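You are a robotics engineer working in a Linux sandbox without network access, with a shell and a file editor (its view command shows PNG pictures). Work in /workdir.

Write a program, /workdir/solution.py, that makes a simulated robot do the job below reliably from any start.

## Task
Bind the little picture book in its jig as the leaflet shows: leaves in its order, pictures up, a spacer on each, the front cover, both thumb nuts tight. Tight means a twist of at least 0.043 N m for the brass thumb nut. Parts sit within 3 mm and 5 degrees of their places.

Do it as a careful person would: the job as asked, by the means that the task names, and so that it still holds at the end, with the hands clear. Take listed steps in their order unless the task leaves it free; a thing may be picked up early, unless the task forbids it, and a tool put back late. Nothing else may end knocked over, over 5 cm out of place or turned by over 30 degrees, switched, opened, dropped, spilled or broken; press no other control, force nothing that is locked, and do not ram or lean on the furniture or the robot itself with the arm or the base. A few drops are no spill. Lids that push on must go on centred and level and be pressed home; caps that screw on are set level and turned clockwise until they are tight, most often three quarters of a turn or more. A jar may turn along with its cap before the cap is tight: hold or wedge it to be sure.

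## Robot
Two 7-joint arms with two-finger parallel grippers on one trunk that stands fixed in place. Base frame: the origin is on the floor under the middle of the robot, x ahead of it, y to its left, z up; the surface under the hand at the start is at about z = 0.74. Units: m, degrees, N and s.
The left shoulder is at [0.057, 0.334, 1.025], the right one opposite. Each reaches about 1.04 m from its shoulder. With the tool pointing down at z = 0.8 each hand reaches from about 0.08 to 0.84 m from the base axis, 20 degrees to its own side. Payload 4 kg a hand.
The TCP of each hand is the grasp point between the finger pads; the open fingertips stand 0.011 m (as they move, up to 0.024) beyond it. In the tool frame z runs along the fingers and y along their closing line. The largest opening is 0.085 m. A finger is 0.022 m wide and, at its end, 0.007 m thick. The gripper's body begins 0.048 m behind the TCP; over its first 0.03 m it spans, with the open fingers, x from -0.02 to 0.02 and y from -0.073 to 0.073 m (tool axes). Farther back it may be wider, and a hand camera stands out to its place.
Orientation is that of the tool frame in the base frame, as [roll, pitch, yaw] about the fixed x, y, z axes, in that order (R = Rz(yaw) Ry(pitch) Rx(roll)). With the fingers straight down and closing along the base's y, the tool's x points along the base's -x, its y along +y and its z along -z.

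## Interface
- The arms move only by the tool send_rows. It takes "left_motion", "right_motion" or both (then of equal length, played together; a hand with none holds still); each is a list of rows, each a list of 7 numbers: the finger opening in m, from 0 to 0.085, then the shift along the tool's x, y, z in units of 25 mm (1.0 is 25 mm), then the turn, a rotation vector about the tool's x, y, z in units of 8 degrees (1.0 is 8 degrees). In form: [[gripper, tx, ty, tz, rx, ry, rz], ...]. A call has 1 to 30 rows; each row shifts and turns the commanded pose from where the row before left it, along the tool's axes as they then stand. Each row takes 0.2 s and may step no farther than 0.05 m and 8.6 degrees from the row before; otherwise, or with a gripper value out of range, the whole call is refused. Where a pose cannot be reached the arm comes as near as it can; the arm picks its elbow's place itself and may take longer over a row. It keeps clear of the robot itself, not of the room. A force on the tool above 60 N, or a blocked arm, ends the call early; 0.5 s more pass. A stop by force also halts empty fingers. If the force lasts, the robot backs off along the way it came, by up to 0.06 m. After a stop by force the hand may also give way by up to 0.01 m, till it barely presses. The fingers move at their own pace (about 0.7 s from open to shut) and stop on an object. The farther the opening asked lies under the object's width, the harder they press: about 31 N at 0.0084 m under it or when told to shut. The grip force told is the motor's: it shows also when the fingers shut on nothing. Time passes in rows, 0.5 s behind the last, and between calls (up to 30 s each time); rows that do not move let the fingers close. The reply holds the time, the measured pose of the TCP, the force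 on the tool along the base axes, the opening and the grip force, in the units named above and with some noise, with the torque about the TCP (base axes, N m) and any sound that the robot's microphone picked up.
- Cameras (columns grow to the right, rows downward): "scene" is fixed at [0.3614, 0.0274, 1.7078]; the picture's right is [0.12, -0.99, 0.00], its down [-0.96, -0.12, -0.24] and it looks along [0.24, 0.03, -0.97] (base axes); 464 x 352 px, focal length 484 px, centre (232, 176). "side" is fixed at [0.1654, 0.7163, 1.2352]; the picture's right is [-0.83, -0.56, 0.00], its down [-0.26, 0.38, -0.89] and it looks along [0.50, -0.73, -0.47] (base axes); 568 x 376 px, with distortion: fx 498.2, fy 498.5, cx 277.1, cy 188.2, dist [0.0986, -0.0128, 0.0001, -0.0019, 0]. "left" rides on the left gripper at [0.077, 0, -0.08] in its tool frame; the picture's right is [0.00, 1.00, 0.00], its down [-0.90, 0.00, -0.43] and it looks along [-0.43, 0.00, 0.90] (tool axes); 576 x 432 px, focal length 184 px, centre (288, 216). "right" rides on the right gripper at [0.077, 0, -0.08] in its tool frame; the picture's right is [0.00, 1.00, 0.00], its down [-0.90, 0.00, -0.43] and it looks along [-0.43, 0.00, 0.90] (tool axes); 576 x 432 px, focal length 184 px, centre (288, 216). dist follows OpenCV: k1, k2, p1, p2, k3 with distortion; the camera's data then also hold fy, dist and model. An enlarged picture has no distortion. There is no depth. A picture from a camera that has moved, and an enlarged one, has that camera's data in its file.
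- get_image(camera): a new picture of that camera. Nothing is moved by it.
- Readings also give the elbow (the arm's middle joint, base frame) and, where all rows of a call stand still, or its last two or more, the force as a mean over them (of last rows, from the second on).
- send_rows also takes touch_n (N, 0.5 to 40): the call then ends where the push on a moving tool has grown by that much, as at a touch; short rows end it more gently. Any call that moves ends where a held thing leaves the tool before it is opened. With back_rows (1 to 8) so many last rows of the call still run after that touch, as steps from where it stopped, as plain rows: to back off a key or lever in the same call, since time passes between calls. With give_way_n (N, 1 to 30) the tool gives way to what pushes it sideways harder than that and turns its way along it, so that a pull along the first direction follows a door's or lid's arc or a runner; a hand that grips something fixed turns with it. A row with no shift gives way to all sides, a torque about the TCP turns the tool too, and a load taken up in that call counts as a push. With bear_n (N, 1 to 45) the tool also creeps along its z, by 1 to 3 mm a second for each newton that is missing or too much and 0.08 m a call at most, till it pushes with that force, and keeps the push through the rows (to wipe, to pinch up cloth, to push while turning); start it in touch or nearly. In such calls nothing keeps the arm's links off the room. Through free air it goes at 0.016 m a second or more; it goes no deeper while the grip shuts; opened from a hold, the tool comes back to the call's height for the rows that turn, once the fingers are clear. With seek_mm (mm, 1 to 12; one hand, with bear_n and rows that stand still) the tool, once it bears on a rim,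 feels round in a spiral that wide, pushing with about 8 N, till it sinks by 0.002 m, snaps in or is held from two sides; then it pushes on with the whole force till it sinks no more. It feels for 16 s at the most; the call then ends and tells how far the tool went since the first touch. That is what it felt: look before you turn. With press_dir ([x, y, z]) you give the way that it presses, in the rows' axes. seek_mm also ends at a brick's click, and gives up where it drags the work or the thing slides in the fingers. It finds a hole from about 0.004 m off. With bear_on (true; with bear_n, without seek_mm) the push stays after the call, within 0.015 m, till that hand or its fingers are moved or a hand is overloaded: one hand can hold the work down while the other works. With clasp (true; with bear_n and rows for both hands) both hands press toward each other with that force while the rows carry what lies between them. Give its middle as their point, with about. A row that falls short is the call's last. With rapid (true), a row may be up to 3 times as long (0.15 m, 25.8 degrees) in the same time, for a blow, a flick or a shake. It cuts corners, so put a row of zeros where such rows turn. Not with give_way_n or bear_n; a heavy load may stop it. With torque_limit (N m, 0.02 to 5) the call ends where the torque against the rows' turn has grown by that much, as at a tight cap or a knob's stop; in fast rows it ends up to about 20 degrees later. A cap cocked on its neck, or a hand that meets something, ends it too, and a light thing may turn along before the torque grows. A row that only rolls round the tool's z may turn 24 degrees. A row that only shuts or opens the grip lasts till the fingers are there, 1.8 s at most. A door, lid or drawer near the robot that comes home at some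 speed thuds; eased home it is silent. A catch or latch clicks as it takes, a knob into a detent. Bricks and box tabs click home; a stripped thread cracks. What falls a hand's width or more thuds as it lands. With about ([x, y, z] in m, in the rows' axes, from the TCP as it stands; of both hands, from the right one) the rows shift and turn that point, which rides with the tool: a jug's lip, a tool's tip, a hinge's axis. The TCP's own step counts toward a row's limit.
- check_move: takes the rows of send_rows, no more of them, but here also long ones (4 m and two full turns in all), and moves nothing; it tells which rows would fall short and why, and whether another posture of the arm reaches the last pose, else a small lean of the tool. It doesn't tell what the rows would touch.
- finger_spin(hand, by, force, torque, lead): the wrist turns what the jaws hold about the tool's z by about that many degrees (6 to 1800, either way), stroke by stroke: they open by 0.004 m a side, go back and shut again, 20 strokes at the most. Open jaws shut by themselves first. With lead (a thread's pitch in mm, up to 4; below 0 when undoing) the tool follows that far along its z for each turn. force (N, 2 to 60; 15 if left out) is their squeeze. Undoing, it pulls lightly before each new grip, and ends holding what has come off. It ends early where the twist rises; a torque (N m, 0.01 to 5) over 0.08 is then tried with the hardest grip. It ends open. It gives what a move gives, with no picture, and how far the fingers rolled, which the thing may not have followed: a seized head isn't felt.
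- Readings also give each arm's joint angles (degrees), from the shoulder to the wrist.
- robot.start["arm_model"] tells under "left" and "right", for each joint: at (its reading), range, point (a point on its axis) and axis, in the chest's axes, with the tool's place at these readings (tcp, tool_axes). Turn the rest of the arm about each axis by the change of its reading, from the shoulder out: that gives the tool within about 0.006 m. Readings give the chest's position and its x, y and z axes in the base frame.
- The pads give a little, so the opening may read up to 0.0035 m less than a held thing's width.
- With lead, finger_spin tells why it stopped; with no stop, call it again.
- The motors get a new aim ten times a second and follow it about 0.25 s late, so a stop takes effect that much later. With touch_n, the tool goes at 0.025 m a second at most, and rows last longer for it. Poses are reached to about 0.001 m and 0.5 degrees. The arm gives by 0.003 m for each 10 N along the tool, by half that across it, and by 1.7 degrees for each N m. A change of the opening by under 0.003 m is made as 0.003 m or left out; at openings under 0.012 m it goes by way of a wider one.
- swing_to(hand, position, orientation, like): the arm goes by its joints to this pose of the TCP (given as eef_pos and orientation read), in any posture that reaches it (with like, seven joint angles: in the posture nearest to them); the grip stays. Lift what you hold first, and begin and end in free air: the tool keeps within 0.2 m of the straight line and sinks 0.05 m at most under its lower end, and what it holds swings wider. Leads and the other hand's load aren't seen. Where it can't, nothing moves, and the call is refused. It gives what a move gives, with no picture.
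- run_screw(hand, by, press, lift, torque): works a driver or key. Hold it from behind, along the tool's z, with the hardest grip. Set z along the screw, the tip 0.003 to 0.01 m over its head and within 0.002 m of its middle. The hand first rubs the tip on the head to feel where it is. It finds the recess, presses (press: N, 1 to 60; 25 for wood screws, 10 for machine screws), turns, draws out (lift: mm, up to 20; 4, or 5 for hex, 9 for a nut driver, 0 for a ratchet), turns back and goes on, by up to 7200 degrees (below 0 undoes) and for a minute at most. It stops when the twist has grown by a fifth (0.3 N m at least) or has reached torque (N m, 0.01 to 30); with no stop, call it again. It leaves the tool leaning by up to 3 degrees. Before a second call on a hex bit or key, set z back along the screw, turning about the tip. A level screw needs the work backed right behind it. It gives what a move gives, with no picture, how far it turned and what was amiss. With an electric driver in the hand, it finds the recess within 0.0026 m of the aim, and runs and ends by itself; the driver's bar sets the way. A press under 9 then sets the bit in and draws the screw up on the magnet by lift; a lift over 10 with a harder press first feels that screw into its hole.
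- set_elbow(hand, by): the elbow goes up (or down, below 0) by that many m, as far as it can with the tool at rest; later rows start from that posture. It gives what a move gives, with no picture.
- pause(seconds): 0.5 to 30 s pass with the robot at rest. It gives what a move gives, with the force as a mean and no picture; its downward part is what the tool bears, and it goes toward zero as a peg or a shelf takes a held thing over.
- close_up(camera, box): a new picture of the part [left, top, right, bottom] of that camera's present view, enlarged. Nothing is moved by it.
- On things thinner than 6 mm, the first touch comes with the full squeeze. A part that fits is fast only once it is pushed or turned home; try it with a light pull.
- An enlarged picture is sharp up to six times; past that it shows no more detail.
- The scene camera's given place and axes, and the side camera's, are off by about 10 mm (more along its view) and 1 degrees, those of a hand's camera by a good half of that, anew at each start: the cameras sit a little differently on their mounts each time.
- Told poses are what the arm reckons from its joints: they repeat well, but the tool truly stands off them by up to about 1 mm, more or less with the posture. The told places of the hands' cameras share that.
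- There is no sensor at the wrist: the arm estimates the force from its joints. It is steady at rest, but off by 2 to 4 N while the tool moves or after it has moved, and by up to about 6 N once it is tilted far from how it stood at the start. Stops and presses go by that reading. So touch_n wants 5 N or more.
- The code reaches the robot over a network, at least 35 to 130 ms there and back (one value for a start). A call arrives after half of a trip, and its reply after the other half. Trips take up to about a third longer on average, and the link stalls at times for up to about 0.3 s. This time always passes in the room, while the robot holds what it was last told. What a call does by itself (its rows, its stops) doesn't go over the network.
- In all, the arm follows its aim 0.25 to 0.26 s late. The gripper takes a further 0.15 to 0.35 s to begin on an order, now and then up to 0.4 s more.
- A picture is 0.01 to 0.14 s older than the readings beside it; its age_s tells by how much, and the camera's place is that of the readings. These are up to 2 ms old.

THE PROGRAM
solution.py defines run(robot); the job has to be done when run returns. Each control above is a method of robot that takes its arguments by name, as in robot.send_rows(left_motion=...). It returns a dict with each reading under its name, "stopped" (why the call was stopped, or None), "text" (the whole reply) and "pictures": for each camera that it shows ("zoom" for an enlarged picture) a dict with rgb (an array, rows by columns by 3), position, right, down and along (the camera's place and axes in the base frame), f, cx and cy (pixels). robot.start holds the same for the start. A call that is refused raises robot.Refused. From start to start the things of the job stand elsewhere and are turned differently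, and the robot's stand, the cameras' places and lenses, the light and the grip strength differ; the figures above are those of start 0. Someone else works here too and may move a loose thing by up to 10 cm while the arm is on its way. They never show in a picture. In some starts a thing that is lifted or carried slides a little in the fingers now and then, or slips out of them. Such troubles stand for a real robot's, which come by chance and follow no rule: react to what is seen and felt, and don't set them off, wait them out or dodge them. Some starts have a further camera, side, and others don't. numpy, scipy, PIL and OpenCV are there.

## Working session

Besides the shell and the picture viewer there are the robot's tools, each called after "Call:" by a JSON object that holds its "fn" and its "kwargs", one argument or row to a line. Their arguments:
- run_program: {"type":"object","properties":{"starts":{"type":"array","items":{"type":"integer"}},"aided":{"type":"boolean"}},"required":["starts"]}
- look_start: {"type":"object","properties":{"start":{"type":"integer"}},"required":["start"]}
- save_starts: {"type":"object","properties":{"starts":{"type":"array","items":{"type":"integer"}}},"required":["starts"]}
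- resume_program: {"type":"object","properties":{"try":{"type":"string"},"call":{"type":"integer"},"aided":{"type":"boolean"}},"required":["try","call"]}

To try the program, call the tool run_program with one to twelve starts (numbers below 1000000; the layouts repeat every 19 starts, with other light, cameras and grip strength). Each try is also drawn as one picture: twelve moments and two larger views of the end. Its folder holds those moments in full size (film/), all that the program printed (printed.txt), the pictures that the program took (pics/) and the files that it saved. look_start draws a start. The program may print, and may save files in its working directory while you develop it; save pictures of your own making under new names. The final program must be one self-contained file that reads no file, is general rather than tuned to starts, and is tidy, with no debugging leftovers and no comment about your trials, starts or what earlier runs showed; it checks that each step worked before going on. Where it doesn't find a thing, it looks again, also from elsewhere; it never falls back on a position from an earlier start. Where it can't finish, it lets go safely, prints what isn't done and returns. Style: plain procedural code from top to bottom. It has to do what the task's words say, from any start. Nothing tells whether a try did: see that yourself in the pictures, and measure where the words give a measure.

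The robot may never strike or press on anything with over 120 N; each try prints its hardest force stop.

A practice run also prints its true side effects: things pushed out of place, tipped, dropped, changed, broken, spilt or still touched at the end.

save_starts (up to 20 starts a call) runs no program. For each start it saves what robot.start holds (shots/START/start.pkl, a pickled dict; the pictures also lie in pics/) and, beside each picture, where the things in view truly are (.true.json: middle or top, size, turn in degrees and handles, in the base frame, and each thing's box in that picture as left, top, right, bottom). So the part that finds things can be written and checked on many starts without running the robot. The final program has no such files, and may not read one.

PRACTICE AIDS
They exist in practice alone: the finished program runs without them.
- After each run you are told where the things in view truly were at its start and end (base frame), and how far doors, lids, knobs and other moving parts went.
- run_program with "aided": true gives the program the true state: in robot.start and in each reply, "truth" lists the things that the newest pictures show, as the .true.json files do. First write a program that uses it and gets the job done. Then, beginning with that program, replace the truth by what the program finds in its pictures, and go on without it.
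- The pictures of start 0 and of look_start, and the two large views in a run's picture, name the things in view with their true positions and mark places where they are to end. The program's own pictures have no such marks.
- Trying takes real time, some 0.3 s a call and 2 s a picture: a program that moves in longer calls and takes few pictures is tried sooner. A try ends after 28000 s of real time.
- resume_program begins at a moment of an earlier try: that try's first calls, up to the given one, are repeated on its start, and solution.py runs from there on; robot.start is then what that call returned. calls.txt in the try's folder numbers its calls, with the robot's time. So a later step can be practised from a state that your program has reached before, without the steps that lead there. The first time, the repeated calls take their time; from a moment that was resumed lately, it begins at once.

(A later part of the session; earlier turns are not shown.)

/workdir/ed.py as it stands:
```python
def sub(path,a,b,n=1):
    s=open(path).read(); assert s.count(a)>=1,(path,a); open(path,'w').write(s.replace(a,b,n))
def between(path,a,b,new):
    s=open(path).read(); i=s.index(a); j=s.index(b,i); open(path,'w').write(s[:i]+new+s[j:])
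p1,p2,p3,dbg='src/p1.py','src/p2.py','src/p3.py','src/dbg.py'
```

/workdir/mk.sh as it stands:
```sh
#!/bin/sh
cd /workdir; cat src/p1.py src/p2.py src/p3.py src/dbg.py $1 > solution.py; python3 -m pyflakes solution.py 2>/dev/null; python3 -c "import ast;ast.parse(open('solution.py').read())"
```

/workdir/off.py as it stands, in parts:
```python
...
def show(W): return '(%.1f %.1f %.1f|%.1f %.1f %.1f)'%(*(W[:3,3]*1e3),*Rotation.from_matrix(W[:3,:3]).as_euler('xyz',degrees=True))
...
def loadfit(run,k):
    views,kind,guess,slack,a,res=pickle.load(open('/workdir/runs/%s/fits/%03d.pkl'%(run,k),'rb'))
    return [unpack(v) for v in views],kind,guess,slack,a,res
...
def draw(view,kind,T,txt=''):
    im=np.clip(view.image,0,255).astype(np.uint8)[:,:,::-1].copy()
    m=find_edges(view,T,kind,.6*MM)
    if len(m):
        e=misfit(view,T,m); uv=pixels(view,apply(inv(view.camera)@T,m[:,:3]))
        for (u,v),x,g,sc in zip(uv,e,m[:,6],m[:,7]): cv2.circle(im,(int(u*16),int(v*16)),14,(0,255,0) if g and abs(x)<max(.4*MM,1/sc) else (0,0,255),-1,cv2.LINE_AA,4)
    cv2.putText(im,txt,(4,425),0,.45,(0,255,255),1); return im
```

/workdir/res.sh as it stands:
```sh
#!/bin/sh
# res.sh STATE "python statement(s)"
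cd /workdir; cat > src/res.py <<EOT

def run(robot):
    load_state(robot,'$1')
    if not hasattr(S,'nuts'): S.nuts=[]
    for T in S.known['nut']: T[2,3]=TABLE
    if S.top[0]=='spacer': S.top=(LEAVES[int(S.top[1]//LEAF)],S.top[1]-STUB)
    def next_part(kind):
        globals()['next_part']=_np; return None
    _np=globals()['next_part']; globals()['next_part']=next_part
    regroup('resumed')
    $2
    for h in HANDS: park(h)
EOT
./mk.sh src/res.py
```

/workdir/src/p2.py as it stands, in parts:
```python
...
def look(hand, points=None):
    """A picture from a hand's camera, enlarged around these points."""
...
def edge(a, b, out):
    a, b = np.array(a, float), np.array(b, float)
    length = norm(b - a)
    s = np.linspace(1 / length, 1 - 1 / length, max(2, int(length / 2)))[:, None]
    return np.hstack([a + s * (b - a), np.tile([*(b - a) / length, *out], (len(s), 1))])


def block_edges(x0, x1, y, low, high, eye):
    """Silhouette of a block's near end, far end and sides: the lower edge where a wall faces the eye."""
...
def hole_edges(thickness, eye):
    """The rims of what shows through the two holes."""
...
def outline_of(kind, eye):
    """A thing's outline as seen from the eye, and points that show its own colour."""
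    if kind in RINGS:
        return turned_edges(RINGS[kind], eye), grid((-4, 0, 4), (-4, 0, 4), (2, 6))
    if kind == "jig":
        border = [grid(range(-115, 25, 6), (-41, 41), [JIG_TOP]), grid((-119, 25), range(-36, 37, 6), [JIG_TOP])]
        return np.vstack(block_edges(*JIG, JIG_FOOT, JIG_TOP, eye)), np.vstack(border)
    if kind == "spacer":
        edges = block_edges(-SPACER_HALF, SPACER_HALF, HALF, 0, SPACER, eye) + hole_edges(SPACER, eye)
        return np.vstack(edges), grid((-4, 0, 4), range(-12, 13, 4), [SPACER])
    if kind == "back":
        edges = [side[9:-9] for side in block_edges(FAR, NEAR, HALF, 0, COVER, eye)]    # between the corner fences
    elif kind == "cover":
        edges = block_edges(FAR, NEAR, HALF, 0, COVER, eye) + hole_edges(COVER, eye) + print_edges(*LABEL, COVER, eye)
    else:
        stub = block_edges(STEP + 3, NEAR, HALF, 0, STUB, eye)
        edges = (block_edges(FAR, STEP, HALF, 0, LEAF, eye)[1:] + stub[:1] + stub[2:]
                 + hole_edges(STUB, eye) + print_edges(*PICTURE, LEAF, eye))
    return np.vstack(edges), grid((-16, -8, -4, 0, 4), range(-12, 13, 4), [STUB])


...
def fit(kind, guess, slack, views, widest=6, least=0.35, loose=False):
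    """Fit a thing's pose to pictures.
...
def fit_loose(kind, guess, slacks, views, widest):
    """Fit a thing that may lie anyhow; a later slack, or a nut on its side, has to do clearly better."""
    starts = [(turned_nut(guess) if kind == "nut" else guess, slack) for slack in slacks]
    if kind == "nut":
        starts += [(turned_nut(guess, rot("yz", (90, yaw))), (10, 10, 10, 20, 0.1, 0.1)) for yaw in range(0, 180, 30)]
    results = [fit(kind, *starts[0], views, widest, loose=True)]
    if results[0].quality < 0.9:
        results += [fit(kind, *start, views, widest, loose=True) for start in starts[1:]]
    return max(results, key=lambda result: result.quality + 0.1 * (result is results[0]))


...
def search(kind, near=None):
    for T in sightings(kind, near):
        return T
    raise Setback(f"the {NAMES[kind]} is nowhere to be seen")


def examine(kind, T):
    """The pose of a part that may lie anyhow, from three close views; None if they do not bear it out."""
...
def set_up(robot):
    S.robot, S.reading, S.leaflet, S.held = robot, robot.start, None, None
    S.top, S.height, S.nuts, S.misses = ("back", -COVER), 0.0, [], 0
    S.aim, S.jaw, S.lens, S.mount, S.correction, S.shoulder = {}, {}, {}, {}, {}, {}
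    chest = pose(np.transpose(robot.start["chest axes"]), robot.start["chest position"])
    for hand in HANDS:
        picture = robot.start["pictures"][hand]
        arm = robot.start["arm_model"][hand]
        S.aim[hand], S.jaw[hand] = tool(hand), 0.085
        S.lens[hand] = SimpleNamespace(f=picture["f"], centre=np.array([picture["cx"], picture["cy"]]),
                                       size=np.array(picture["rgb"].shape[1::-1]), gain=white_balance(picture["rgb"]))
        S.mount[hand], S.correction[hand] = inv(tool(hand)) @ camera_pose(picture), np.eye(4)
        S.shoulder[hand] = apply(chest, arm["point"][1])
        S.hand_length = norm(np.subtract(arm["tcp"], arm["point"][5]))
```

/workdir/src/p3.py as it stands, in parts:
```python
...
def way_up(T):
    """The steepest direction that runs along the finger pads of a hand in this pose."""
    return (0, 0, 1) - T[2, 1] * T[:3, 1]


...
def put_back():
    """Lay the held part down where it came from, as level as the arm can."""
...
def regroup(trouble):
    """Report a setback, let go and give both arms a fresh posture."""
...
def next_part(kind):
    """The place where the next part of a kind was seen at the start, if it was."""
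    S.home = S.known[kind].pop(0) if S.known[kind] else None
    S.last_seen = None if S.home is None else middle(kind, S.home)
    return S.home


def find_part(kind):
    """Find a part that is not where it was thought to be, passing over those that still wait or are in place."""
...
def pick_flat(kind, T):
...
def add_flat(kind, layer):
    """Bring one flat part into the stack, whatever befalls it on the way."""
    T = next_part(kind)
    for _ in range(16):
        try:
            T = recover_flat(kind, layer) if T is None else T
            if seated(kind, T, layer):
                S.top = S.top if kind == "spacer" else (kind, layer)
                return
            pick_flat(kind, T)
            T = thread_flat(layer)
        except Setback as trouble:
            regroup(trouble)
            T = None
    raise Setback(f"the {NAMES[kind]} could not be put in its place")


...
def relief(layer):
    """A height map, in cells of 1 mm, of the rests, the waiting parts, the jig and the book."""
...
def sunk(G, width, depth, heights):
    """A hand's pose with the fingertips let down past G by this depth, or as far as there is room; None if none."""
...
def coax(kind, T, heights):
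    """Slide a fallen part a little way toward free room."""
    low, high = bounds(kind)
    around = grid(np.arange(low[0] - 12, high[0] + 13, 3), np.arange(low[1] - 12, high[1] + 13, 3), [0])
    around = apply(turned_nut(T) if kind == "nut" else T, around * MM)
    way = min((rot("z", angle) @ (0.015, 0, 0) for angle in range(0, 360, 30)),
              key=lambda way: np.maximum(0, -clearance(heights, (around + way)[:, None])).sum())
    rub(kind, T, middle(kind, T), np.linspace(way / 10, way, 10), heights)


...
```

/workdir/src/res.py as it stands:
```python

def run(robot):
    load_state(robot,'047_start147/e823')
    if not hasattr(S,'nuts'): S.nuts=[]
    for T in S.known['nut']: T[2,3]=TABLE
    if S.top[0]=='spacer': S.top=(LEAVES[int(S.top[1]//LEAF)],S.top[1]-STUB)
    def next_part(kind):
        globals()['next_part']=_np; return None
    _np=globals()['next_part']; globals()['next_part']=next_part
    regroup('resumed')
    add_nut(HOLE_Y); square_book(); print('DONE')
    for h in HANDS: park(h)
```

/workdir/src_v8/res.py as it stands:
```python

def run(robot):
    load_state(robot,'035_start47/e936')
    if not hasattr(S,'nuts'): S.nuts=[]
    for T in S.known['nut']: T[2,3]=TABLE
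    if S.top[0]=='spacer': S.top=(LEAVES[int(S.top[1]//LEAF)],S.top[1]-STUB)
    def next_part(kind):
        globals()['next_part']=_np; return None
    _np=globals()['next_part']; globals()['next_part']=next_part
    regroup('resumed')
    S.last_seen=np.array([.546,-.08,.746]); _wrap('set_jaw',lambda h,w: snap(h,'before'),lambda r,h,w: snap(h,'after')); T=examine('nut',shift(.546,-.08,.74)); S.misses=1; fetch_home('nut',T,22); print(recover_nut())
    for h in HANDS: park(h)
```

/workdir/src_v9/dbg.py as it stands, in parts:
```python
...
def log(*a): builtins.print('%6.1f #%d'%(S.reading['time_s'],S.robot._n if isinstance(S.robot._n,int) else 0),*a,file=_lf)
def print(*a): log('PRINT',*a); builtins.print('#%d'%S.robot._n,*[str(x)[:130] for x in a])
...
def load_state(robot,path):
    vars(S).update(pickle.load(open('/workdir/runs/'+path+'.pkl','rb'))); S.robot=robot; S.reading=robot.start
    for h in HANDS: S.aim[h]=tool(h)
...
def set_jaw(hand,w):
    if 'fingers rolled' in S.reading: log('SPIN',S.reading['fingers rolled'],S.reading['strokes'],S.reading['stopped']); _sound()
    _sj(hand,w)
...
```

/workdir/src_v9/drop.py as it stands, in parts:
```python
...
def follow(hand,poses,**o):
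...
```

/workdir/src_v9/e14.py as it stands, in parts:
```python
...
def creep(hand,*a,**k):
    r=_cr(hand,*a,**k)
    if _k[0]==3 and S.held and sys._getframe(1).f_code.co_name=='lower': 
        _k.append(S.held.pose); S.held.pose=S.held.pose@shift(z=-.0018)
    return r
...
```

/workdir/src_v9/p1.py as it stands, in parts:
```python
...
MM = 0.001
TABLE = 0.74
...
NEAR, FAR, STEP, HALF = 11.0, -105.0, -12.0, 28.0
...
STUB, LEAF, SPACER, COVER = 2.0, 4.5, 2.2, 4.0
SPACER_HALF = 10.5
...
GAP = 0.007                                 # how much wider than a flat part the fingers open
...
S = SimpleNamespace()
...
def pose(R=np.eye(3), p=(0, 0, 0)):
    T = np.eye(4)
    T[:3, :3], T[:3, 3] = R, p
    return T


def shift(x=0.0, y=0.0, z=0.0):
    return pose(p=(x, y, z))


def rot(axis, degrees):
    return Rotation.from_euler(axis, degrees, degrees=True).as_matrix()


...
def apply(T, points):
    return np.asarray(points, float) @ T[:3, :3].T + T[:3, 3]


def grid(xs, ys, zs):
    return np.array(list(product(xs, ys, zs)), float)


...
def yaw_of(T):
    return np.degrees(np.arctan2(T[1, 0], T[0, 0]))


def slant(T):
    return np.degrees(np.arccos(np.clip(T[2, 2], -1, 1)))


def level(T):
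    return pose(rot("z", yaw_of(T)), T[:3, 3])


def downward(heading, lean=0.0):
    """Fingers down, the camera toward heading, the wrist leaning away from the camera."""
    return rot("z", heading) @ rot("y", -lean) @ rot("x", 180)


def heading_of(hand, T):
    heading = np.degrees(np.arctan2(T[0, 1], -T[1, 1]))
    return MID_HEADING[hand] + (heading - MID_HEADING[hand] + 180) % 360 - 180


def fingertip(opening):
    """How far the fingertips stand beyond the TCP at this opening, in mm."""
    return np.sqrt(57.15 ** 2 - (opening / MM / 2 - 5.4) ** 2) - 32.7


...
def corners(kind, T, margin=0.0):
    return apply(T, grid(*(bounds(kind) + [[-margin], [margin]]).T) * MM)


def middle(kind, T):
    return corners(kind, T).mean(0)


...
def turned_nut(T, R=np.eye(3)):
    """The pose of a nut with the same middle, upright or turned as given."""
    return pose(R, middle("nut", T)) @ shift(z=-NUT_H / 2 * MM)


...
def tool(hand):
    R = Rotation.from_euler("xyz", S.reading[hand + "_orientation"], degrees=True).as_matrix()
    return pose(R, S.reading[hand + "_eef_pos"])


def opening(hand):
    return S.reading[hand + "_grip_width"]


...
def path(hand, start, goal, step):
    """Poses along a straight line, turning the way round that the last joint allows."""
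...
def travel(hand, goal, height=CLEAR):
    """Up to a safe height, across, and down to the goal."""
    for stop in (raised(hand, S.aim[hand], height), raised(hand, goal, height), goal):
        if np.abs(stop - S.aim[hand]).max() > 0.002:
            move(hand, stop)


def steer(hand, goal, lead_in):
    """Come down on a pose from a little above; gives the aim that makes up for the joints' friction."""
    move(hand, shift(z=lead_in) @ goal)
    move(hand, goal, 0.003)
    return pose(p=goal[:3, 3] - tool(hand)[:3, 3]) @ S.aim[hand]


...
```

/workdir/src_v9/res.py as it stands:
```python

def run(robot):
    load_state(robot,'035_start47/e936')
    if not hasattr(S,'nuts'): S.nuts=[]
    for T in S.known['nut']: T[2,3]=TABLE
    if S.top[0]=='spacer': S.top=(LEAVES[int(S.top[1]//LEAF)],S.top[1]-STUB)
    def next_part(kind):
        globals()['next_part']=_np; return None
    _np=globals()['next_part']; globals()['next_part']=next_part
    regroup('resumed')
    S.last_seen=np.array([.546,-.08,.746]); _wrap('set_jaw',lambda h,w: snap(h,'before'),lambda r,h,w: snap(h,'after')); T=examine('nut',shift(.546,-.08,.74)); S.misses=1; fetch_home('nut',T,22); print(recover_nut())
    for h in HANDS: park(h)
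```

```bash
cd /workdir && cp -r src src_v10 && python3 - <<'E'
exec(open('/workdir/ed.py').read())
sub(p1,"np.degrees(np.arctan2(T[1, 0], T[0, 0]))","np.degrees(np.arctan2(-T[0, 1], T[1, 1]))",1)
sub(p2,'''        edges = block_edges(-SPACER_HALF, SPACER_HALF, HALF, 0, SPACER, eye) + hole_edges(SPACER, eye)
        return np.vstack(edges), grid((-4, 0, 4), range(-12, 13, 4), [SPACER])
''','''        faces = (0, SPACER) if eye[2] > 0 else (SPACER, 0)
        edges = block_edges(-SPACER_HALF, SPACER_HALF, HALF, *faces, eye) + hole_edges(SPACER, eye)
        return np.vstack(edges), grid((-4, 0, 4), range(-12, 13, 4), [SPACER / 2])
''',1)
sub(p2,'''a later slack, or a nut on its side, has to do clearly better."""''','''a later slack, or a pose on its side, has to do clearly better."""''',1)
sub(p2,'''for yaw in range(0, 180, 30)]
    results =''','''for yaw in range(0, 180, 30)]
    elif kind == "spacer":
        starts += [(level(guess) @ pose(rot("y", tip)), slacks[-1]) for tip in (0, -85, 85)]
    results =''',1)
sub(p2,'''    S.aim, S.jaw, S.lens, S.mount, S.correction, S.shoulder = {}, {}, {}, {}, {}, {}''','''    S.aim, S.jaw, S.lens, S.mount, S.correction, S.shoulder, S.vacant = {}, {}, {}, {}, {}, {}, {}''',1)
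sub(p3,'''    """The place where the next part of a kind was seen at the start, if it was."""
    S.home = S.known[kind].pop(0) if S.known[kind] else None
    S.last_seen = None if S.home is None else middle(kind, S.home)
    return S.home
''','''    """Where the next part of a kind waits; if that is not known, its home is the last place that one has left."""
    T = S.known[kind].pop(0) if S.known[kind] else None
    S.home = S.vacant[kind] = S.vacant.get(kind) if T is None else T
    S.last_seen = None if S.home is None else middle(kind, S.home)
    return T
''',1)
sub(p3,'''    T = next_part(kind)
    for _ in range(16):''','''    T = next_part(kind)
    for _ in range(24):''',1)
sub(p3,'''    """Slide a fallen part a little way toward free room."""''','''    """Slide a fallen part a little way toward free room, or tip it over if it stands on its edge."""''',1)
sub(p3,'''    around = apply(turned_nut(T) if kind == "nut" else T, around * MM)
    way = min((rot("z", angle) @ (0.015, 0, 0) for angle in range(0, 360, 30)),
''','''    on_edge = kind != "nut" and slant(T) > 50
    around = apply(turned_nut(T) if kind == "nut" else level(T) if on_edge else T, around * MM)
    way = min((rot("z", yaw_of(T) + angle) @ (0.015, 0, 0) for angle in range(0, 360, 180 if on_edge else 30)),
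''',1)
E
./res.sh 050_start166/e310 "S.vacant={'spacer':S.home}; add_flat('spacer',2*LEAF+STUB); add_flat('yellow',3*LEAF); add_flat('spacer',3*LEAF+STUB)"; grep -n "STEP" runs/050_start166/log.txt | head -8
```

```text
137: 127.7 #123 STEP blue 0.0
223: 220.6 #196 STEP spacer 2.0
250: 241.5 #218 STEP pink 4.5
281: 273.7 #244 STEP spacer 6.5
310: 304.5 #268 STEP green 9.0
345: 339.7 #298 STEP spacer 11.0
867: 648.3 #664 STEP yellow 13.5
903: 678.5 #695 STEP spacer 15.5
```

```bash
cd /workdir && cat > t_steep2.py <<'E'
exec(open('/workdir/off.py').read())
import re
from multiprocessing import Pool
def job(run):
    seen=set(); out=[]; n_=0
    for l in open('runs/%s/log.txt'%run):
        m=re.match(r'\s*\S+ #(\d+) fit(\d+) (spot|examine) spacer q (\S+) ',l)
        if m and m[1] not in seen:
            seen.add(m[1]); n_+=1
            try: views,kind,guess,slack,a,res=loadfit(run,int(m[2]))
            except Exception as e: continue
            sl=[(20, 20, 15, 1, 1, 10), (30, 30, 30, 20, 20, 10)] if m[3]=='spot' else [slack]
            r=fit_loose(kind,guess,sl,views,6 if m[3]=='spot' else 9)
            if slant(r.pose)>35 and r.quality>(.58 if m[3]=='spot' else .4): out.append('%s #%s fit%s %s was %s now %.2f %s slant %.0f'%(run,m[1],m[2],m[3],m[4],r.quality,show(r.pose),slant(r.pose)))
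    return n_,out
runs=[os.path.basename(os.path.dirname(p)) for p in sorted(glob.glob('runs/04[4-9]*/log.txt')+glob.glob('runs/050*/log.txt'))]
with Pool(4) as P: R=P.map(job,runs)
print(sum(n for n,_ in R))
for _,o in R:
    for l in o: print(l)
E
OMP_NUM_THREADS=1 timeout 550 python3 t_steep2.py | cut -c1-170 | head -50
```

```text
480
050_start166 #330 fit125 spot was 0.25 now 0.59 (405.5 270.0 755.7|-121.5 -88.8 122.2) slant 91
050_start166 #331 fit127 spot was 0.36 now 0.93 (523.2 64.8 749.1|-6.2 89.5 171.5) slant 89
050_start166 #352 fit155 spot was 0.26 now 1.00 (522.3 64.3 746.2|11.6 83.2 -169.9) slant 83
050_start166 #374 fit185 spot was 0.15 now 0.96 (523.9 64.9 749.7|-71.8 -89.2 69.6) slant 90
050_start166 #380 fit193 spot was 0.11 now 0.93 (522.2 64.0 752.0|-111.1 88.3 -113.0) slant 91
050_start166 #387 fit203 spot was 0.11 now 0.67 (531.5 50.8 791.2|172.9 85.9 170.5) slant 94
050_start166 #456 fit290 spot was 0.25 now 0.86 (502.6 18.9 795.8|21.2 76.0 125.6) slant 77
050_start166 #478 fit320 spot was 0.32 now 0.70 (483.7 35.1 800.2|-168.0 74.4 -70.6) slant 105
050_start166 #501 fit350 spot was 0.34 now 0.70 (501.5 89.6 797.0|159.4 -78.4 -63.2) slant 101
050_start166 #513 fit368 spot was 0.17 now 1.00 (522.4 64.9 745.9|-2.9 83.5 174.7) slant 83
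```

```bash
cd /workdir && cat > t_steep.py <<'E'
exec(open('/workdir/off.py').read())
run='050_start166'
ims=[]
for k in (290,320,350):
    views,kind,guess,slack,a,res=loadfit(run,k)
    r=fit_loose(kind,guess,[(20, 20, 15, 1, 1, 10), (30, 30, 30, 20, 20, 10)],views,6)
    ims.append(draw(views[0],kind,r.pose,'%d %.2f'%(k,r.quality)))
cv2.imwrite('v/a.png',np.hstack(ims))
E
python3 t_steep.py
```

```text
(no output)
```

View /workdir/v/a.png

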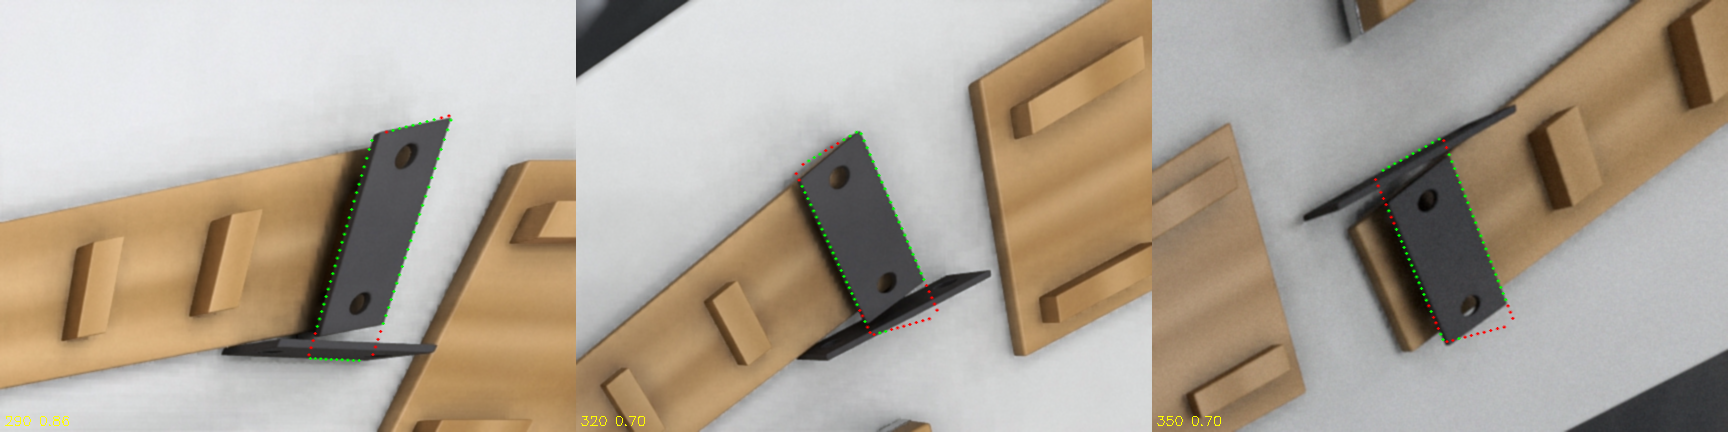

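```bash
cd /workdir && python3 - <<'E'
exec(open('/workdir/ed.py').read())
sub(p2,'''        starts += [(level(guess) @ pose(rot("y", tip)), slacks[-1]) for tip in (0, -85, 85)]
''','''        facing = np.sign((inv(level(guess)) @ views[0].camera)[0, 3])
        starts += [(level(guess) @ pose(rot("y", facing * tip)), slacks[-1]) for tip in (0, 85)]
''',1)
E
OMP_NUM_THREADS=1 timeout 550 python3 t_steep2.py | cut -c1-170 | head -50
./res.sh 050_start166/e310 "S.vacant={'spacer':S.home}; add_flat('spacer',2*LEAF+STUB); add_flat('yellow',3*LEAF); add_flat('spacer',3*LEAF+STUB)"
```

```text
480
050_start166 #331 fit127 spot was 0.36 now 0.88 (521.0 64.9 749.0|-148.9 -89.6 -33.5) slant 90
050_start166 #352 fit155 spot was 0.26 now 0.89 (520.6 64.4 749.2|168.0 -89.4 9.8) slant 91
050_start166 #374 fit185 spot was 0.15 now 0.96 (521.6 65.2 749.4|-110.1 89.4 -112.3) slant 90
050_start166 #380 fit193 spot was 0.11 now 0.93 (522.2 64.0 752.0|-111.1 88.3 -113.0) slant 91
050_start166 #387 fit203 spot was 0.11 now 0.67 (531.5 50.8 791.2|172.9 85.9 170.5) slant 94
050_start166 #513 fit368 spot was 0.17 now 0.85 (520.3 65.0 748.2|-175.8 -89.5 -6.5) slant 90
```

Call:
{"fn": "resume_program", "kwargs": {
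  "try": "runs/050_start166",
  "call": 309
}}

```text
start 166: the program ran to its end; ended at 711 s after 287 calls; force stops 0; side effects: none; picture: runs/051_start166/film.png
truly, at the start (base frame, m): blue picture leaf middle [0.517, 0.133, 0.756], turned 0.0 degrees; card spacer middle [0.491, 0.06, 0.755], turned -81.0 degrees; pink picture leaf middle [0.603, -0.227, 0.756], turned 13.0 degrees; card spacer middle [0.498, 0.017, 0.755], turned -81.0 degrees; green picture leaf middle [0.518, 0.293, 0.756], turned 0.0 degrees; card spacer middle [0.505, -0.027, 0.755], turned -81.0 degrees; yellow picture leaf middle [0.517, 0.213, 0.756], turned 0.0 degrees; card spacer middle [0.512, -0.07, 0.755], turned -81.0 degrees; front cover middle [0.585, -0.149, 0.756], turned 13.0 degrees; brass thumb nut middle [0.46, -0.163, 0.746], turned 86.0 degrees; brass thumb nut middle [0.501, -0.257, 0.746], turned -15.0 degrees; short leaf rest middle [0.594, -0.188, 0.747], turned -77.0 degrees; red pen barrel middle [0.51, -0.423, 0.794], turned -90.0 degrees; blue pen barrel middle [0.468, -0.423, 0.794], turned -90.0 degrees; purple pen barrel middle [0.552, -0.423, 0.794], turned -90.0 degrees; black pen barrel middle [0.594, -0.423, 0.794], turned -90.0 degrees
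truly, at the end (base frame, m): blue picture leaf middle [0.61, -0.01, 0.764], turned -90.0 degrees; card spacer middle [0.61, 0.037, 0.779], turned -90.0 degrees; pink picture leaf middle [0.609, -0.01, 0.769], turned -90.0 degrees; card spacer middle [0.61, 0.037, 0.774], turned 90.0 degrees; green picture leaf middle [0.609, -0.01, 0.773], turned -90.0 degrees; card spacer middle [0.61, 0.037, 0.77], turned -90.0 degrees; yellow picture leaf middle [0.61, -0.01, 0.778], turned -90.0 degrees; card spacer middle [0.61, 0.037, 0.765], turned -90.0 degrees; front cover middle [0.585, -0.149, 0.756], turned 13.0 degrees; brass thumb nut middle [0.46, -0.163, 0.746], turned 86.0 degrees; brass thumb nut middle [0.501, -0.257, 0.746], turned -15.0 degrees; blue pen barrel middle [0.468, -0.423, 0.794], turned -90.0 degrees; red pen refill middle [0.468, -0.469, 0.806], turned -90.0 degrees; red pen barrel middle [0.51, -0.423, 0.794], turned -90.0 degrees; black pen refill middle [0.51, -0.469, 0.806], turned -90.0 degrees; blue tape gun middle [0.429, 0.489, 0.769], turned 10.0 degrees
#1 Setback: resumed
#56 Setback: the fingers missed the spacer
#95 Setback: the left hand was stopped: stopped in row 2 (left hand): the held thing left the tool; the commanded pose is now the meas
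#129 Setback: the fingers missed the spacer
#167 Setback: the spacer cannot be made out in the fingers
```

```bash
cd /workdir && ./mk.sh; grep -E "PRINT|TAKE|EXAMINED|RELEASE|COAX|STEP" runs/051_start166/log.txt | cut -c1-200 | head -40; grep -A8 "COAX" runs/051_start166/log.txt | cut -c1-200 | head -12;  grep -A8 "TAKE fetch" runs/051_start166/log.txt | cut -c1-200 | head -50
```

```text
 353.7 #1 PRINT Setback: resumed
 361.7 #5 STEP spacer 11.0
 391.7 #31 EXAMINED spacer ('(521.9 64.5 751.5|-139.6 -89.9 -42.8)', 'axis', array([ 1.  , -0.04, -0.  ]))
 391.7 #31 COAX spacer (521.9 64.5 751.5|-139.6 -89.9 -42.8)
 410.6 #50 EXAMINED spacer ('(532.3 64.3 740.6|-0.6 -1.6 0.5)', 'axis', array([-0.03,  0.01,  1.  ]))
 416.6 #52 TAKE fetch_home spacer left (532.3 64.3 740.6|-0.6 -1.6 0.5) grip (9.9 0.0 17.5|180.0 0.0 180.0) w 56.0
 421.8 #56 PRINT Setback: the fingers missed the spacer
 458.4 #86 EXAMINED spacer ('(533.1 61.9 740.1|-0.1 -0.2 -0.2)', 'axis', array([-0.,  0.,  1.]))
 464.6 #88 TAKE fetch_home spacer left (533.1 61.9 740.1|-0.1 -0.2 -0.2) grip (10.0 0.0 17.5|180.0 0.0 180.0) w 56.0
 472.0 #95 PRINT Setback: the left hand was stopped: stopped in row 2 (left hand): the held thing left the tool; the commanded pose is now the measured one
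 505.7 #123 EXAMINED spacer ('(530.7 65.4 740.6|0.1 -3.3 21.9)', 'axis', array([-0.05, -0.02,  1.  ]))
 511.5 #125 TAKE fetch_home spacer left (530.7 65.4 740.6|0.1 -3.3 21.9) grip (1.5 -0.0 17.4|180.0 -5.0 180.0) w 56.0
 517.2 #129 PRINT Setback: the fingers missed the spacer
 553.1 #159 EXAMINED spacer ('(530.1 66.8 740.3|0.2 1.4 22.2)', 'axis', array([0.02, 0.01, 1.  ]))
 557.5 #161 TAKE fetch_home spacer left (530.1 66.8 740.3|0.2 1.4 22.2) grip (-1.6 -0.0 20.1|180.0 25.0 0.0) w 56.0
 563.9 #167 PRINT Setback: the spacer cannot be made out in the fingers
 570.5 #171 RELEASE spacer (496.9 18.4 754.4|-0.1 -0.1 99.6) slant 0
 611.3 #201 EXAMINED spacer ('(496.9 18.2 753.7|0.6 1.0 99.5)', 'axis', array([0.01, 0.02, 1.  ]))
 636.0 #215 TAKE pick_flat spacer left (496.7 18.4 753.5|0.6 1.1 99.8) grip (-0.0 -0.0 17.3|180.0 0.0 180.0) w 56.0
 660.0 #238 RELEASE spacer (610.0 36.8 782.0|-0.2 0.3 89.9) slant 0
 662.8 #242 STEP yellow 13.5
 666.8 #245 TAKE pick_flat yellow left (470.0 213.6 754.0|0.0 0.1 179.5) grip (-24.0 -0.0 17.3|180.0 0.0 180.0) w 56.0
 682.2 #260 RELEASE yellow (610.0 36.7 779.5|-0.1 -0.1 89.8) slant 0
 685.1 #264 STEP spacer 15.5
 688.1 #267 TAKE pick_flat spacer left (489.3 60.4 753.4|-0.0 0.5 100.6) grip (-0.0 -0.0 17.3|180.0 0.0 180.0) w 56.0
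 702.0 #282 RELEASE spacer (609.8 36.8 782.0|-0.0 0.2 89.8) slant 0
 391.7 #31 COAX spacer (521.9 64.5 751.5|-139.6 -89.9 -42.8)
 394.1 #32   mv l 5 (530.7 64.4 827.0|179.9 -5.8 0.0) err [-0.74 -0.08  0.34] F [-0.2, 0.3, 0.0] w 0.0 25.2  
 395.2 #33   mv l 2 (531.4 64.5 791.6|179.9 -5.8 0.0) err [-0.04  0.02 -0.11] F [0.8, -1.2, -1.5] w 0.0 26.0  
 397.0 #34   mv l 13 (531.6 63.9 785.9|179.8 -5.8 0.0) err [ 0.16 -0.58 19.19] F [0.5, -1.3, -0.6] w 0.0 22.0 {'touch_n': 6} stopped in row 6 (left hand): the force on the tool changed by as much as w
 399.6 #35   mv l 10 (546.7 63.3 775.7|179.9 -5.8 0.0) err [  0.11   0.01 -10.2 ] F [-0.9, -1.2, -0.2] w 0.0 25.5 {'bear_n': 5} 
 400.8 #36   mv l 3 (547.1 63.5 846.7|179.8 -5.9 0.0) err [0.4  0.2  0.05] F [0.7, 0.2, -1.4] w 0.0 25.7  
 402.4 #37   mv l 5 (471.5 95.5 900.1|180.0 -0.2 -30.6) err [0.26 0.73 0.1 ] F [1.0, -0.6, -0.6] w 0.0848 0.0  
 403.1 #38   mv l 1 (471.8 95.3 899.6|179.9 -0.1 -30.4) err [ 0.53  0.45 -0.41] F [0.9, -0.8, -0.9] w 0.0848 0.1  
 403.1 #39 wide039
 416.6 #52 TAKE fetch_home spacer left (532.3 64.3 740.6|-0.6 -1.6 0.5) grip (9.9 0.0 17.5|180.0 0.0 180.0) w 56.0
 417.4 #53   mv l 1 (541.8 65.0 780.0|-179.5 1.6 -179.7) err [ 0.12  0.26 -0.35] F [0.3, 0.5, -0.3] w 0.0628 0.1  
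 418.6 #54   mv l 3 (541.8 64.7 771.9|-179.4 1.7 -179.6) err [ 0.12 -0.04 -0.45] F [0.7, 0.4, -1.0] w 0.0628 0.1  
 420.2 #55   mv l 5 (541.8 64.9 758.9|-179.5 1.6 -179.6) err [0.23 0.27 0.14] F [-0.1, -0.6, 1.2] w 0.0628 0.2 {'touch_n': 6} 
 421.8 #56   mv l 2 (543.1 64.8 763.5|-179.5 1.8 -179.7) err [1.5  0.14 4.73] F [-0.8, 1.4, 7.2] w 0.0496 1.6  
 421.8 #56 PRINT Setback: the fingers missed the spacer
 421.8 #56 STATE e56
 422.8 #57   mv l 2 (543.1 64.8 763.5|-179.5 1.8 -179.7) err [0. 0. 0.] F [-0.8, 1.3, 7.2] w 0.0496 2.3  
 423.8 #58   mv l 7 (542.3 64.5 783.6|-179.6 1.6 -179.6) err [ -0.8  -0.3 -47.5] F [0.4, -0.4, -1.9] w 0.052 0.5  stopped in row 3 (left hand): the held thing left the tool; the commanded pose is now 
--
 464.6 #88 TAKE fetch_home spacer left (533.1 61.9 740.1|-0.1 -0.2 -0.2) grip (10.0 0.0 17.5|180.0 0.0 180.0) w 56.0
 465.4 #89   mv l 1 (543.6 62.4 780.4|-179.8 0.2 -179.9) err [0.56 0.43 0.78] F [0.2, -0.8, -0.3] w 0.0628 0.1  
 466.6 #90   mv l 3 (543.6 62.2 772.0|-179.8 0.2 -179.9) err [0.56 0.23 0.38] F [0.3, -1.1, -0.3] w 0.0628 0.0  
 468.2 #91   mv l 5 (543.1 62.4 758.4|-179.8 0.2 -179.9) err [0.56 0.66 1.12] F [0.2, -0.6, 1.0] w 0.0633 0.3 {'touch_n': 6} 
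 469.6 #92   mv l 2 (543.6 62.0 759.8|-180.0 0.2 -179.9) err [1.  0.2 2.4] F [0.2, 0.2, 2.9] w 0.056 18.8  
 470.8 #93   mv l 3 (543.2 62.2 778.6|-180.0 0.3 -179.9) err [0.5  0.38 0.96] F [1.4, 0.5, -1.6] w 0.056 17.8  
 470.8 #94 fit041 in_hand spacer q 1.00 n 109 (533.1 62.4 758.4|-0.1 1.3 -0.1) d (-0.0 0.1 -0.7|0.0 1.6 0.1)
 472.0 #95   mv l 2 (543.3 62.3 826.4|-180.0 0.2 -179.8) err [0.55 0.44 0.69] F [1.0, 0.4, -0.6] w 0.0496 0.0  stopped in row 2 (left hand): the held thing left the tool; the commanded pose is now the
 472.0 #95 PRINT Setback: the left hand was stopped: stopped in row 2 (left hand): the held thing left the tool; the commanded pose is now the measured one
--
 511.5 #125 TAKE fetch_home spacer left (530.7 65.4 740.6|0.1 -3.3 21.9) grip (1.5 -0.0 17.4|180.0 -5.0 180.0) w 56.0
 512.3 #126   mv l 1 (530.7 66.1 780.1|179.9 -1.5 -157.8) err [-0.38  0.52 -0.02] F [1.1, 0.7, -0.6] w 0.0633 0.0  
 513.5 #127   mv l 3 (530.8 65.7 771.8|-180.0 -1.6 -157.8) err [-0.28  0.12 -0.32] F [0.4, 1.2, -1.2] w 0.0633 0.0  
 515.1 #128   mv l 5 (531.2 66.3 758.6|179.9 -1.5 -157.8) err [-0.12  0.81  0.2 ] F [0.4, -0.4, 0.1] w 0.0633 0.1 {'touch_n': 6} 
 517.2 #129   mv l 2 (532.2 65.0 763.5|179.7 -1.5 -157.8) err [ 0.89 -0.57  5.08] F [0.6, -0.9, 1.1] w 0.0492 0.0  stopped in row 2 (left hand): the held thing left the tool; the commanded pose is now
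 517.2 #129 PRINT Setback: the fingers missed the spacer
 517.2 #129 STATE e129
 518.1 #130   mv l 2 (532.3 65.1 763.1|179.8 -1.5 -157.8) err [ 0.1  0.1 -0.4] F [0.6, -0.9, -1.2] w 0.0528 0.0  
 520.1 #131   mv l 7 (532.2 64.8 830.5|179.9 -1.5 -157.8) err [-0.01 -0.21 -0.49] F [0.3, -0.6, -2.3] w 0.0528 0.0  
--
 557.5 #161 TAKE fetch_home spacer left (530.1 66.8 740.3|0.2 1.4 22.2) grip (-1.6 -0.0 20.1|180.0 25.0 0.0) w 56.0
 558.3 #162   mv l 1 (529.6 66.5 782.8|-179.8 26.4 22.0) err [0.52 0.21 0.28] F [0.2, 0.2, -1.2] w 0.0633 0.0  
 559.5 #163   mv l 3 (529.7 66.6 774.4|-179.8 26.4 22.1) err [ 0.62  0.31 -0.12] F [0.3, 0.5, -0.6] w 0.0633 0.1  
 561.1 #164   mv l 5 (529.3 66.6 761.2|-179.9 26.4 22.0) err [0.8  0.54 0.57] F [-0.2, 1.3, 0.1] w 0.0633 0.0 {'touch_n': 6} 
 562.7 #165   mv l 2 (529.6 66.8 762.7|180.0 26.2 22.0) err [1.02 0.69 2.02] F [1.2, 1.3, 2.7] w 0.056 17.8  
 563.9 #166   mv l 3 (529.0 66.7 781.0|180.0 26.3 22.1) err [0.32 0.52 0.12] F [-0.1, 0.5, -1.7] w 0.056 17.8  
 563.9 #167 fit060 in_hand spacer q 0.00 n 0 (529.2 66.6 758.9|0.3 1.7 22.2) d (0.0 -0.0 -0.0|0.0 0.0 0.0)
 563.9 #167 fit061 in_hand spacer q 0.00 n 0 (529.2 66.6 758.9|0.3 1.7 22.2) d (0.0 -0.0 -0.0|0.0 0.0 0.0)
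 563.9 #167 PRINT Setback: the spacer cannot be made out in the fingers
```

```bash
cd /workdir && cat > t_pinch.py <<'E'
import re,glob,collections
C=collections.defaultdict(list)
for p in sorted(glob.glob('runs/0[3-5]*/log.txt')):
    L=open(p).read().split('\n')
    for i,l in enumerate(L):
        m=re.search(r'#(\d+) TAKE (\w+) (\w+) \w+ \((\S+) (\S+) (\S+)\|(\S+) (\S+) (\S+)\) grip \((\S+) (\S+) (\S+)\|(\S+) (\S+) (\S+)\) w (\S+)',l)
        if not m or m[3]=='nut' or m[2]!='fetch_home': continue
        z=float(m[6]); 
        if max(abs(float(m[7])),abs(float(m[8])))>4.5: where='tilted'
        else: where='table' if z<742 else 'board' if z<748 else 'high'
        for l2 in L[i+1:]:
            if 'RELEASE' in l2 or 'made out' in l2: o='ok';break
            if 'PRINT' in l2: o='miss' if 'missed' in l2 else 'slip' if 'left the' in l2 else 'down' if 'get down' in l2 else 'other';break
        C[(m[3] if m[3]=='spacer' else 'leaf',where,round(float(m[16])/10),'lean' if abs(float(m[14]))>=10 else 'flat')].append((o,p[5:8]+'_'+p.split('start')[1].split('/')[0]))
for k in sorted(C): print(k,dict(collections.Counter(o for o,_ in C[k])),sorted(set(r for _,r in C[k])))
E
python3 t_pinch.py | cut -c1-260
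```

```text
('leaf', 'high', 6, 'flat') {'slip': 5, 'other': 2, 'ok': 19, 'miss': 1} ['035_43', '035_47', '035_48', '035_53', '035_55', '038_86', '038_87', '039_100', '039_109', '040_115', '040_118', '040_121', '046_139', '046_144', '046_146']
('leaf', 'high', 6, 'lean') {'slip': 2, 'ok': 5} ['035_47', '035_53', '038_86', '038_87', '038_91', '039_107', '046_167']
('leaf', 'tilted', 6, 'flat') {'slip': 10, 'ok': 4, 'other': 1, 'miss': 1} ['035_41', '035_43', '035_44', '035_47', '035_52', '035_53', '035_55', '038_81', '038_83', '040_124', '044_134']
('leaf', 'tilted', 6, 'lean') {'miss': 1, 'slip': 14, 'ok': 5} ['035_41', '035_43', '035_44', '035_46', '035_47', '035_48', '035_52', '035_53', '035_54', '035_55', '038_79', '038_80', '038_86', '038_87', '039_105', '044_134']
('spacer', 'board', 2, 'flat') {'ok': 1} ['038_79']
('spacer', 'board', 6, 'lean') {'ok': 1} ['050_166']
('spacer', 'high', 2, 'flat') {'ok': 6, 'slip': 1} ['038_78', '040_117', '040_120', '049_151', '050_166']
('spacer', 'high', 2, 'lean') {'slip': 1, 'ok': 2} ['035_53', '038_82', '038_91']
('spacer', 'table', 2, 'flat') {'miss': 13, 'down': 1} ['035_46']
('spacer', 'table', 6, 'flat') {'ok': 3, 'miss': 5, 'slip': 1} ['050_166', '051_166']
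('spacer', 'table', 6, 'lean') {'slip': 2, 'ok': 2} ['050_166', '051_166']
('spacer', 'tilted', 2, 'flat') {'miss': 5, 'slip': 5, 'ok': 3} ['035_41', '035_43', '035_44', '035_46', '035_47', '038_85', '038_86', '038_88', '039_102', '047_147', '050_166']
('spacer', 'tilted', 2, 'lean') {'slip': 2, 'ok': 3, 'miss': 1} ['035_41', '035_43', '038_83', '038_91', '039_102', '050_166']
('spacer', 'tilted', 6, 'flat') {'ok': 3} ['038_88', '039_102', '046_145']
('spacer', 'tilted', 6, 'lean') {'ok': 1} ['039_102']
```

```bash
cd /workdir && cat > src/e20.py <<'E'

def run(robot):
    global SAVE
    load_state(robot,'050_start166/e310'); S.vacant={}
    regroup('resumed')
    T=next_part('spacer')
    coax('spacer',pose(rot('z',178)@rot('y',-90),(.5219,.0645,.7515)),relief(11))
    for i in range(4):
        try:
            pick_flat('spacer',T); S.home=pose(rot('z',90),(.61,.14,TABLE)); put_back(); break
        except Setback as e:
            regroup(e); T=find_part('spacer')
    SAVE=False
    T=S.home; hand='left'; res={}
    for rep in range(4):
      for half,lean,press in ((HALF,0,2),(HALF,10,2),(HALF,20,2),(HALF,0,4),(HALF,0,0.7),(SPACER_HALF,0,2),(SPACER_HALF,10,2),(SPACER_HALF,20,2)):
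        try:
            width=2*half*MM; S.jaw[hand]=width+GAP
            hold=np.eye(4) if half==HALF else pose(rot('z',90))
            heading=min((0,180),key=lambda h:abs(heading_of(hand,T@hold@pose(downward(h)))+45))
            def G(T):
                g=T@hold@pose(downward(heading,lean),(0,0,SPACER*MM))
                g=sunk(g,width,SPACER+2.5,np.full((2000,2000),TABLE,np.float32))
                return shift(z=-press*MM)@g
            travel(hand,shift(z=.04)@G(T))
            r=fit('spacer',T,(15,15,.3,.3,.3,20),[look(hand,corners('spacer',T,20))],widest=12)
            if r.quality<.6: T=examine('spacer',search('spacer',T[:3,3])); S.jaw[hand]=width+GAP; travel(hand,shift(z=.04)@G(T))
            else: T=r.pose
            T=level(T); T[2,3]=TABLE
            g=G(T); above=pose(p=0.014*way_up(g))
            if creep(hand, inv(above) @ steer(hand, above @ g, 0.008)) > 0.0015:
                follow(hand, [shift(z=(fingertip(width) - fingertip(opening(hand)) - press+1) * MM) @ tool(hand)])
            set_jaw(hand,width-.004); w1=opening(hand); f=S.reading[hand+'_ft_force'][2]
            a=S.aim[hand]
            if abs(w1-width)<.002:
                follow(hand,[shift(z=.006)@tool(hand)]); w2=opening(hand); follow(hand,[shift(z=-.003)@S.aim[hand]])
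            else: w2=0
            res.setdefault((half,lean,press),[]).append('%s(%.0f)'%('ok' if abs(w2-width)<.002 else 'slip' if w2 else 'miss',f))
            set_jaw(hand,width+.008); follow(hand,[shift(z=.02)@S.aim[hand]])
        except Setback as e: regroup(e)
    for k in res: print(k,res[k])
E
./mk.sh src/e20.py
```

```text
(no output)
```

Call:
{"fn": "resume_program", "kwargs": {
  "try": "runs/050_start166",
  "call": 309
}}

```text
start 166: the program crashed; ended at 430 s after 55 calls; force stops 0; side effects: none; picture: runs/052_start166/film.png
truly, at the start (base frame, m): blue picture leaf middle [0.517, 0.133, 0.756], turned 0.0 degrees; card spacer middle [0.491, 0.06, 0.755], turned -81.0 degrees; pink picture leaf middle [0.603, -0.227, 0.756], turned 13.0 degrees; card spacer middle [0.498, 0.017, 0.755], turned -81.0 degrees; green picture leaf middle [0.518, 0.293, 0.756], turned 0.0 degrees; card spacer middle [0.505, -0.027, 0.755], turned -81.0 degrees; yellow picture leaf middle [0.517, 0.213, 0.756], turned 0.0 degrees; card spacer middle [0.512, -0.07, 0.755], turned -81.0 degrees; front cover middle [0.585, -0.149, 0.756], turned 13.0 degrees; brass thumb nut middle [0.46, -0.163, 0.746], turned 86.0 degrees; brass thumb nut middle [0.501, -0.257, 0.746], turned -15.0 degrees; short leaf rest middle [0.594, -0.188, 0.747], turned -77.0 degrees; red pen barrel middle [0.51, -0.423, 0.794], turned -90.0 degrees; blue pen barrel middle [0.468, -0.423, 0.794], turned -90.0 degrees; purple pen barrel middle [0.552, -0.423, 0.794], turned -90.0 degrees; black pen barrel middle [0.594, -0.423, 0.794], turned -90.0 degrees
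truly, at the end (base frame, m): blue picture leaf middle [0.61, -0.01, 0.764], turned -90.0 degrees; card spacer middle [0.495, 0.09, 0.741], turned -81.0 degrees; pink picture leaf middle [0.609, -0.011, 0.769], turned -90.0 degrees; card spacer middle [0.61, 0.14, 0.741], turned -90.0 degrees; green picture leaf middle [0.609, -0.01, 0.773], turned -90.0 degrees; card spacer middle [0.609, 0.036, 0.77], turned -90.0 degrees; yellow picture leaf middle [0.517, 0.213, 0.756], turned 0.0 degrees; front cover middle [0.585, -0.149, 0.756], turned 13.0 degrees; brass thumb nut middle [0.46, -0.163, 0.746], turned 86.0 degrees; brass thumb nut middle [0.501, -0.257, 0.746], turned -15.0 degrees; long leaf rest middle [0.517, 0.213, 0.747], turned -90.0 degrees; back cover middle [0.609, -0.01, 0.775], turned -90.0 degrees; binding jig middle [0.61, -0.01, 0.751], turned -90.0 degrees; spacer rest middle [0.499, -0.006, 0.747], turned -79.0 degrees; binding leaflet middle [0.779, -0.01, 0.873], turned -90.0 degrees; blue pen barrel middle [0.468, -0.423, 0.794], turned -90.0 degrees
#1 Setback: resumed
#18 Setback: the spacer is not where it was
Traceback (most recent call last):
  File "solution.py", line 1822, in run
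    r=fit('spacer',T,(15,15,.3,.3,.3,20),[look(hand,corners('spacer',T,20))],widest=12)
  File "solution.py", line 1727, in fit
    log('fit%03d'%_cnt[0],[n for n in (sys._getframe(i).f_code.co_name for i in (1,2,3,4,5,6)) if n not in('fit','fit_loose','<listcomp>','<genexpr>')][0],kind,'q %.2f n %d'%(r.quality,len(r.edges)),_show(r.pose),'d',_show(inv(guess)@r.pose),*(['jig:',_show(inv(S.jig)@r.pose)] if hasattr(S,'jig') and norm((S.jig-r.pose)[:2,3])<.03 and kind!='jig' else []))
                                      ^^^^^^^^^^^^^^^^^^^^^^^^^^^^^^^^^^^^^^^^^^^^^^^^^^^^^^^^
  File "solution.py", line 1727, in <genexpr>
    log('fit%03d'%_cnt[0],[n for n in (sys._getframe(i).f_code.co_name for i in (1,2,3,4,5,6)) if n not in('fit','fit_loose','<listcomp>','<genexpr>')][0],kind,'q %.2f n %d'%(r.quality,len(r.edges)),_show(r.pose),'d',_show(inv(guess)@r.pose),*(['jig:',_show(inv(S.jig)@r.pose)] if hasattr(S,'jig') and norm((S.jig-r.pose)[:2,3])<.03 and kind!='jig' else []))
                                       ~~~~~~~~~~~~~^^^
ValueError: call stack is not deep enough
```

```bash
cd /workdir && sed -i 's/for i in (1,2,3,4,5,6))/for i in (1,2,3,4))/' src/dbg.py && python3 - <<'E'
s=open('/workdir/src/e20.py').read()
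a=s.index("    regroup('resumed')"); b=s.index("    SAVE=False")
s=s[:a]+"    S.home=pose(rot('z',90),(.61,.14,TABLE)); S.held=None\n"+s[b:]
open('/workdir/src/e20.py','w').write(s)
s=open('/workdir/src/dbg.py').read()
s=s.replace("[n for n in (sys._getframe(i).f_code.co_name for i in (1,2,3,4)) if n not in('fit','fit_loose','<listcomp>','<genexpr>')][0]","next(n for n in (sys._getframe(i).f_code.co_name for i in range(1,9)) if n not in('fit','fit_loose','<listcomp>','<genexpr>'))")
open('/workdir/src/dbg.py','w').write(s)
E
./mk.sh src/e20.py; grep -c "range(1,9)" src/dbg.py
```

```text
1
```

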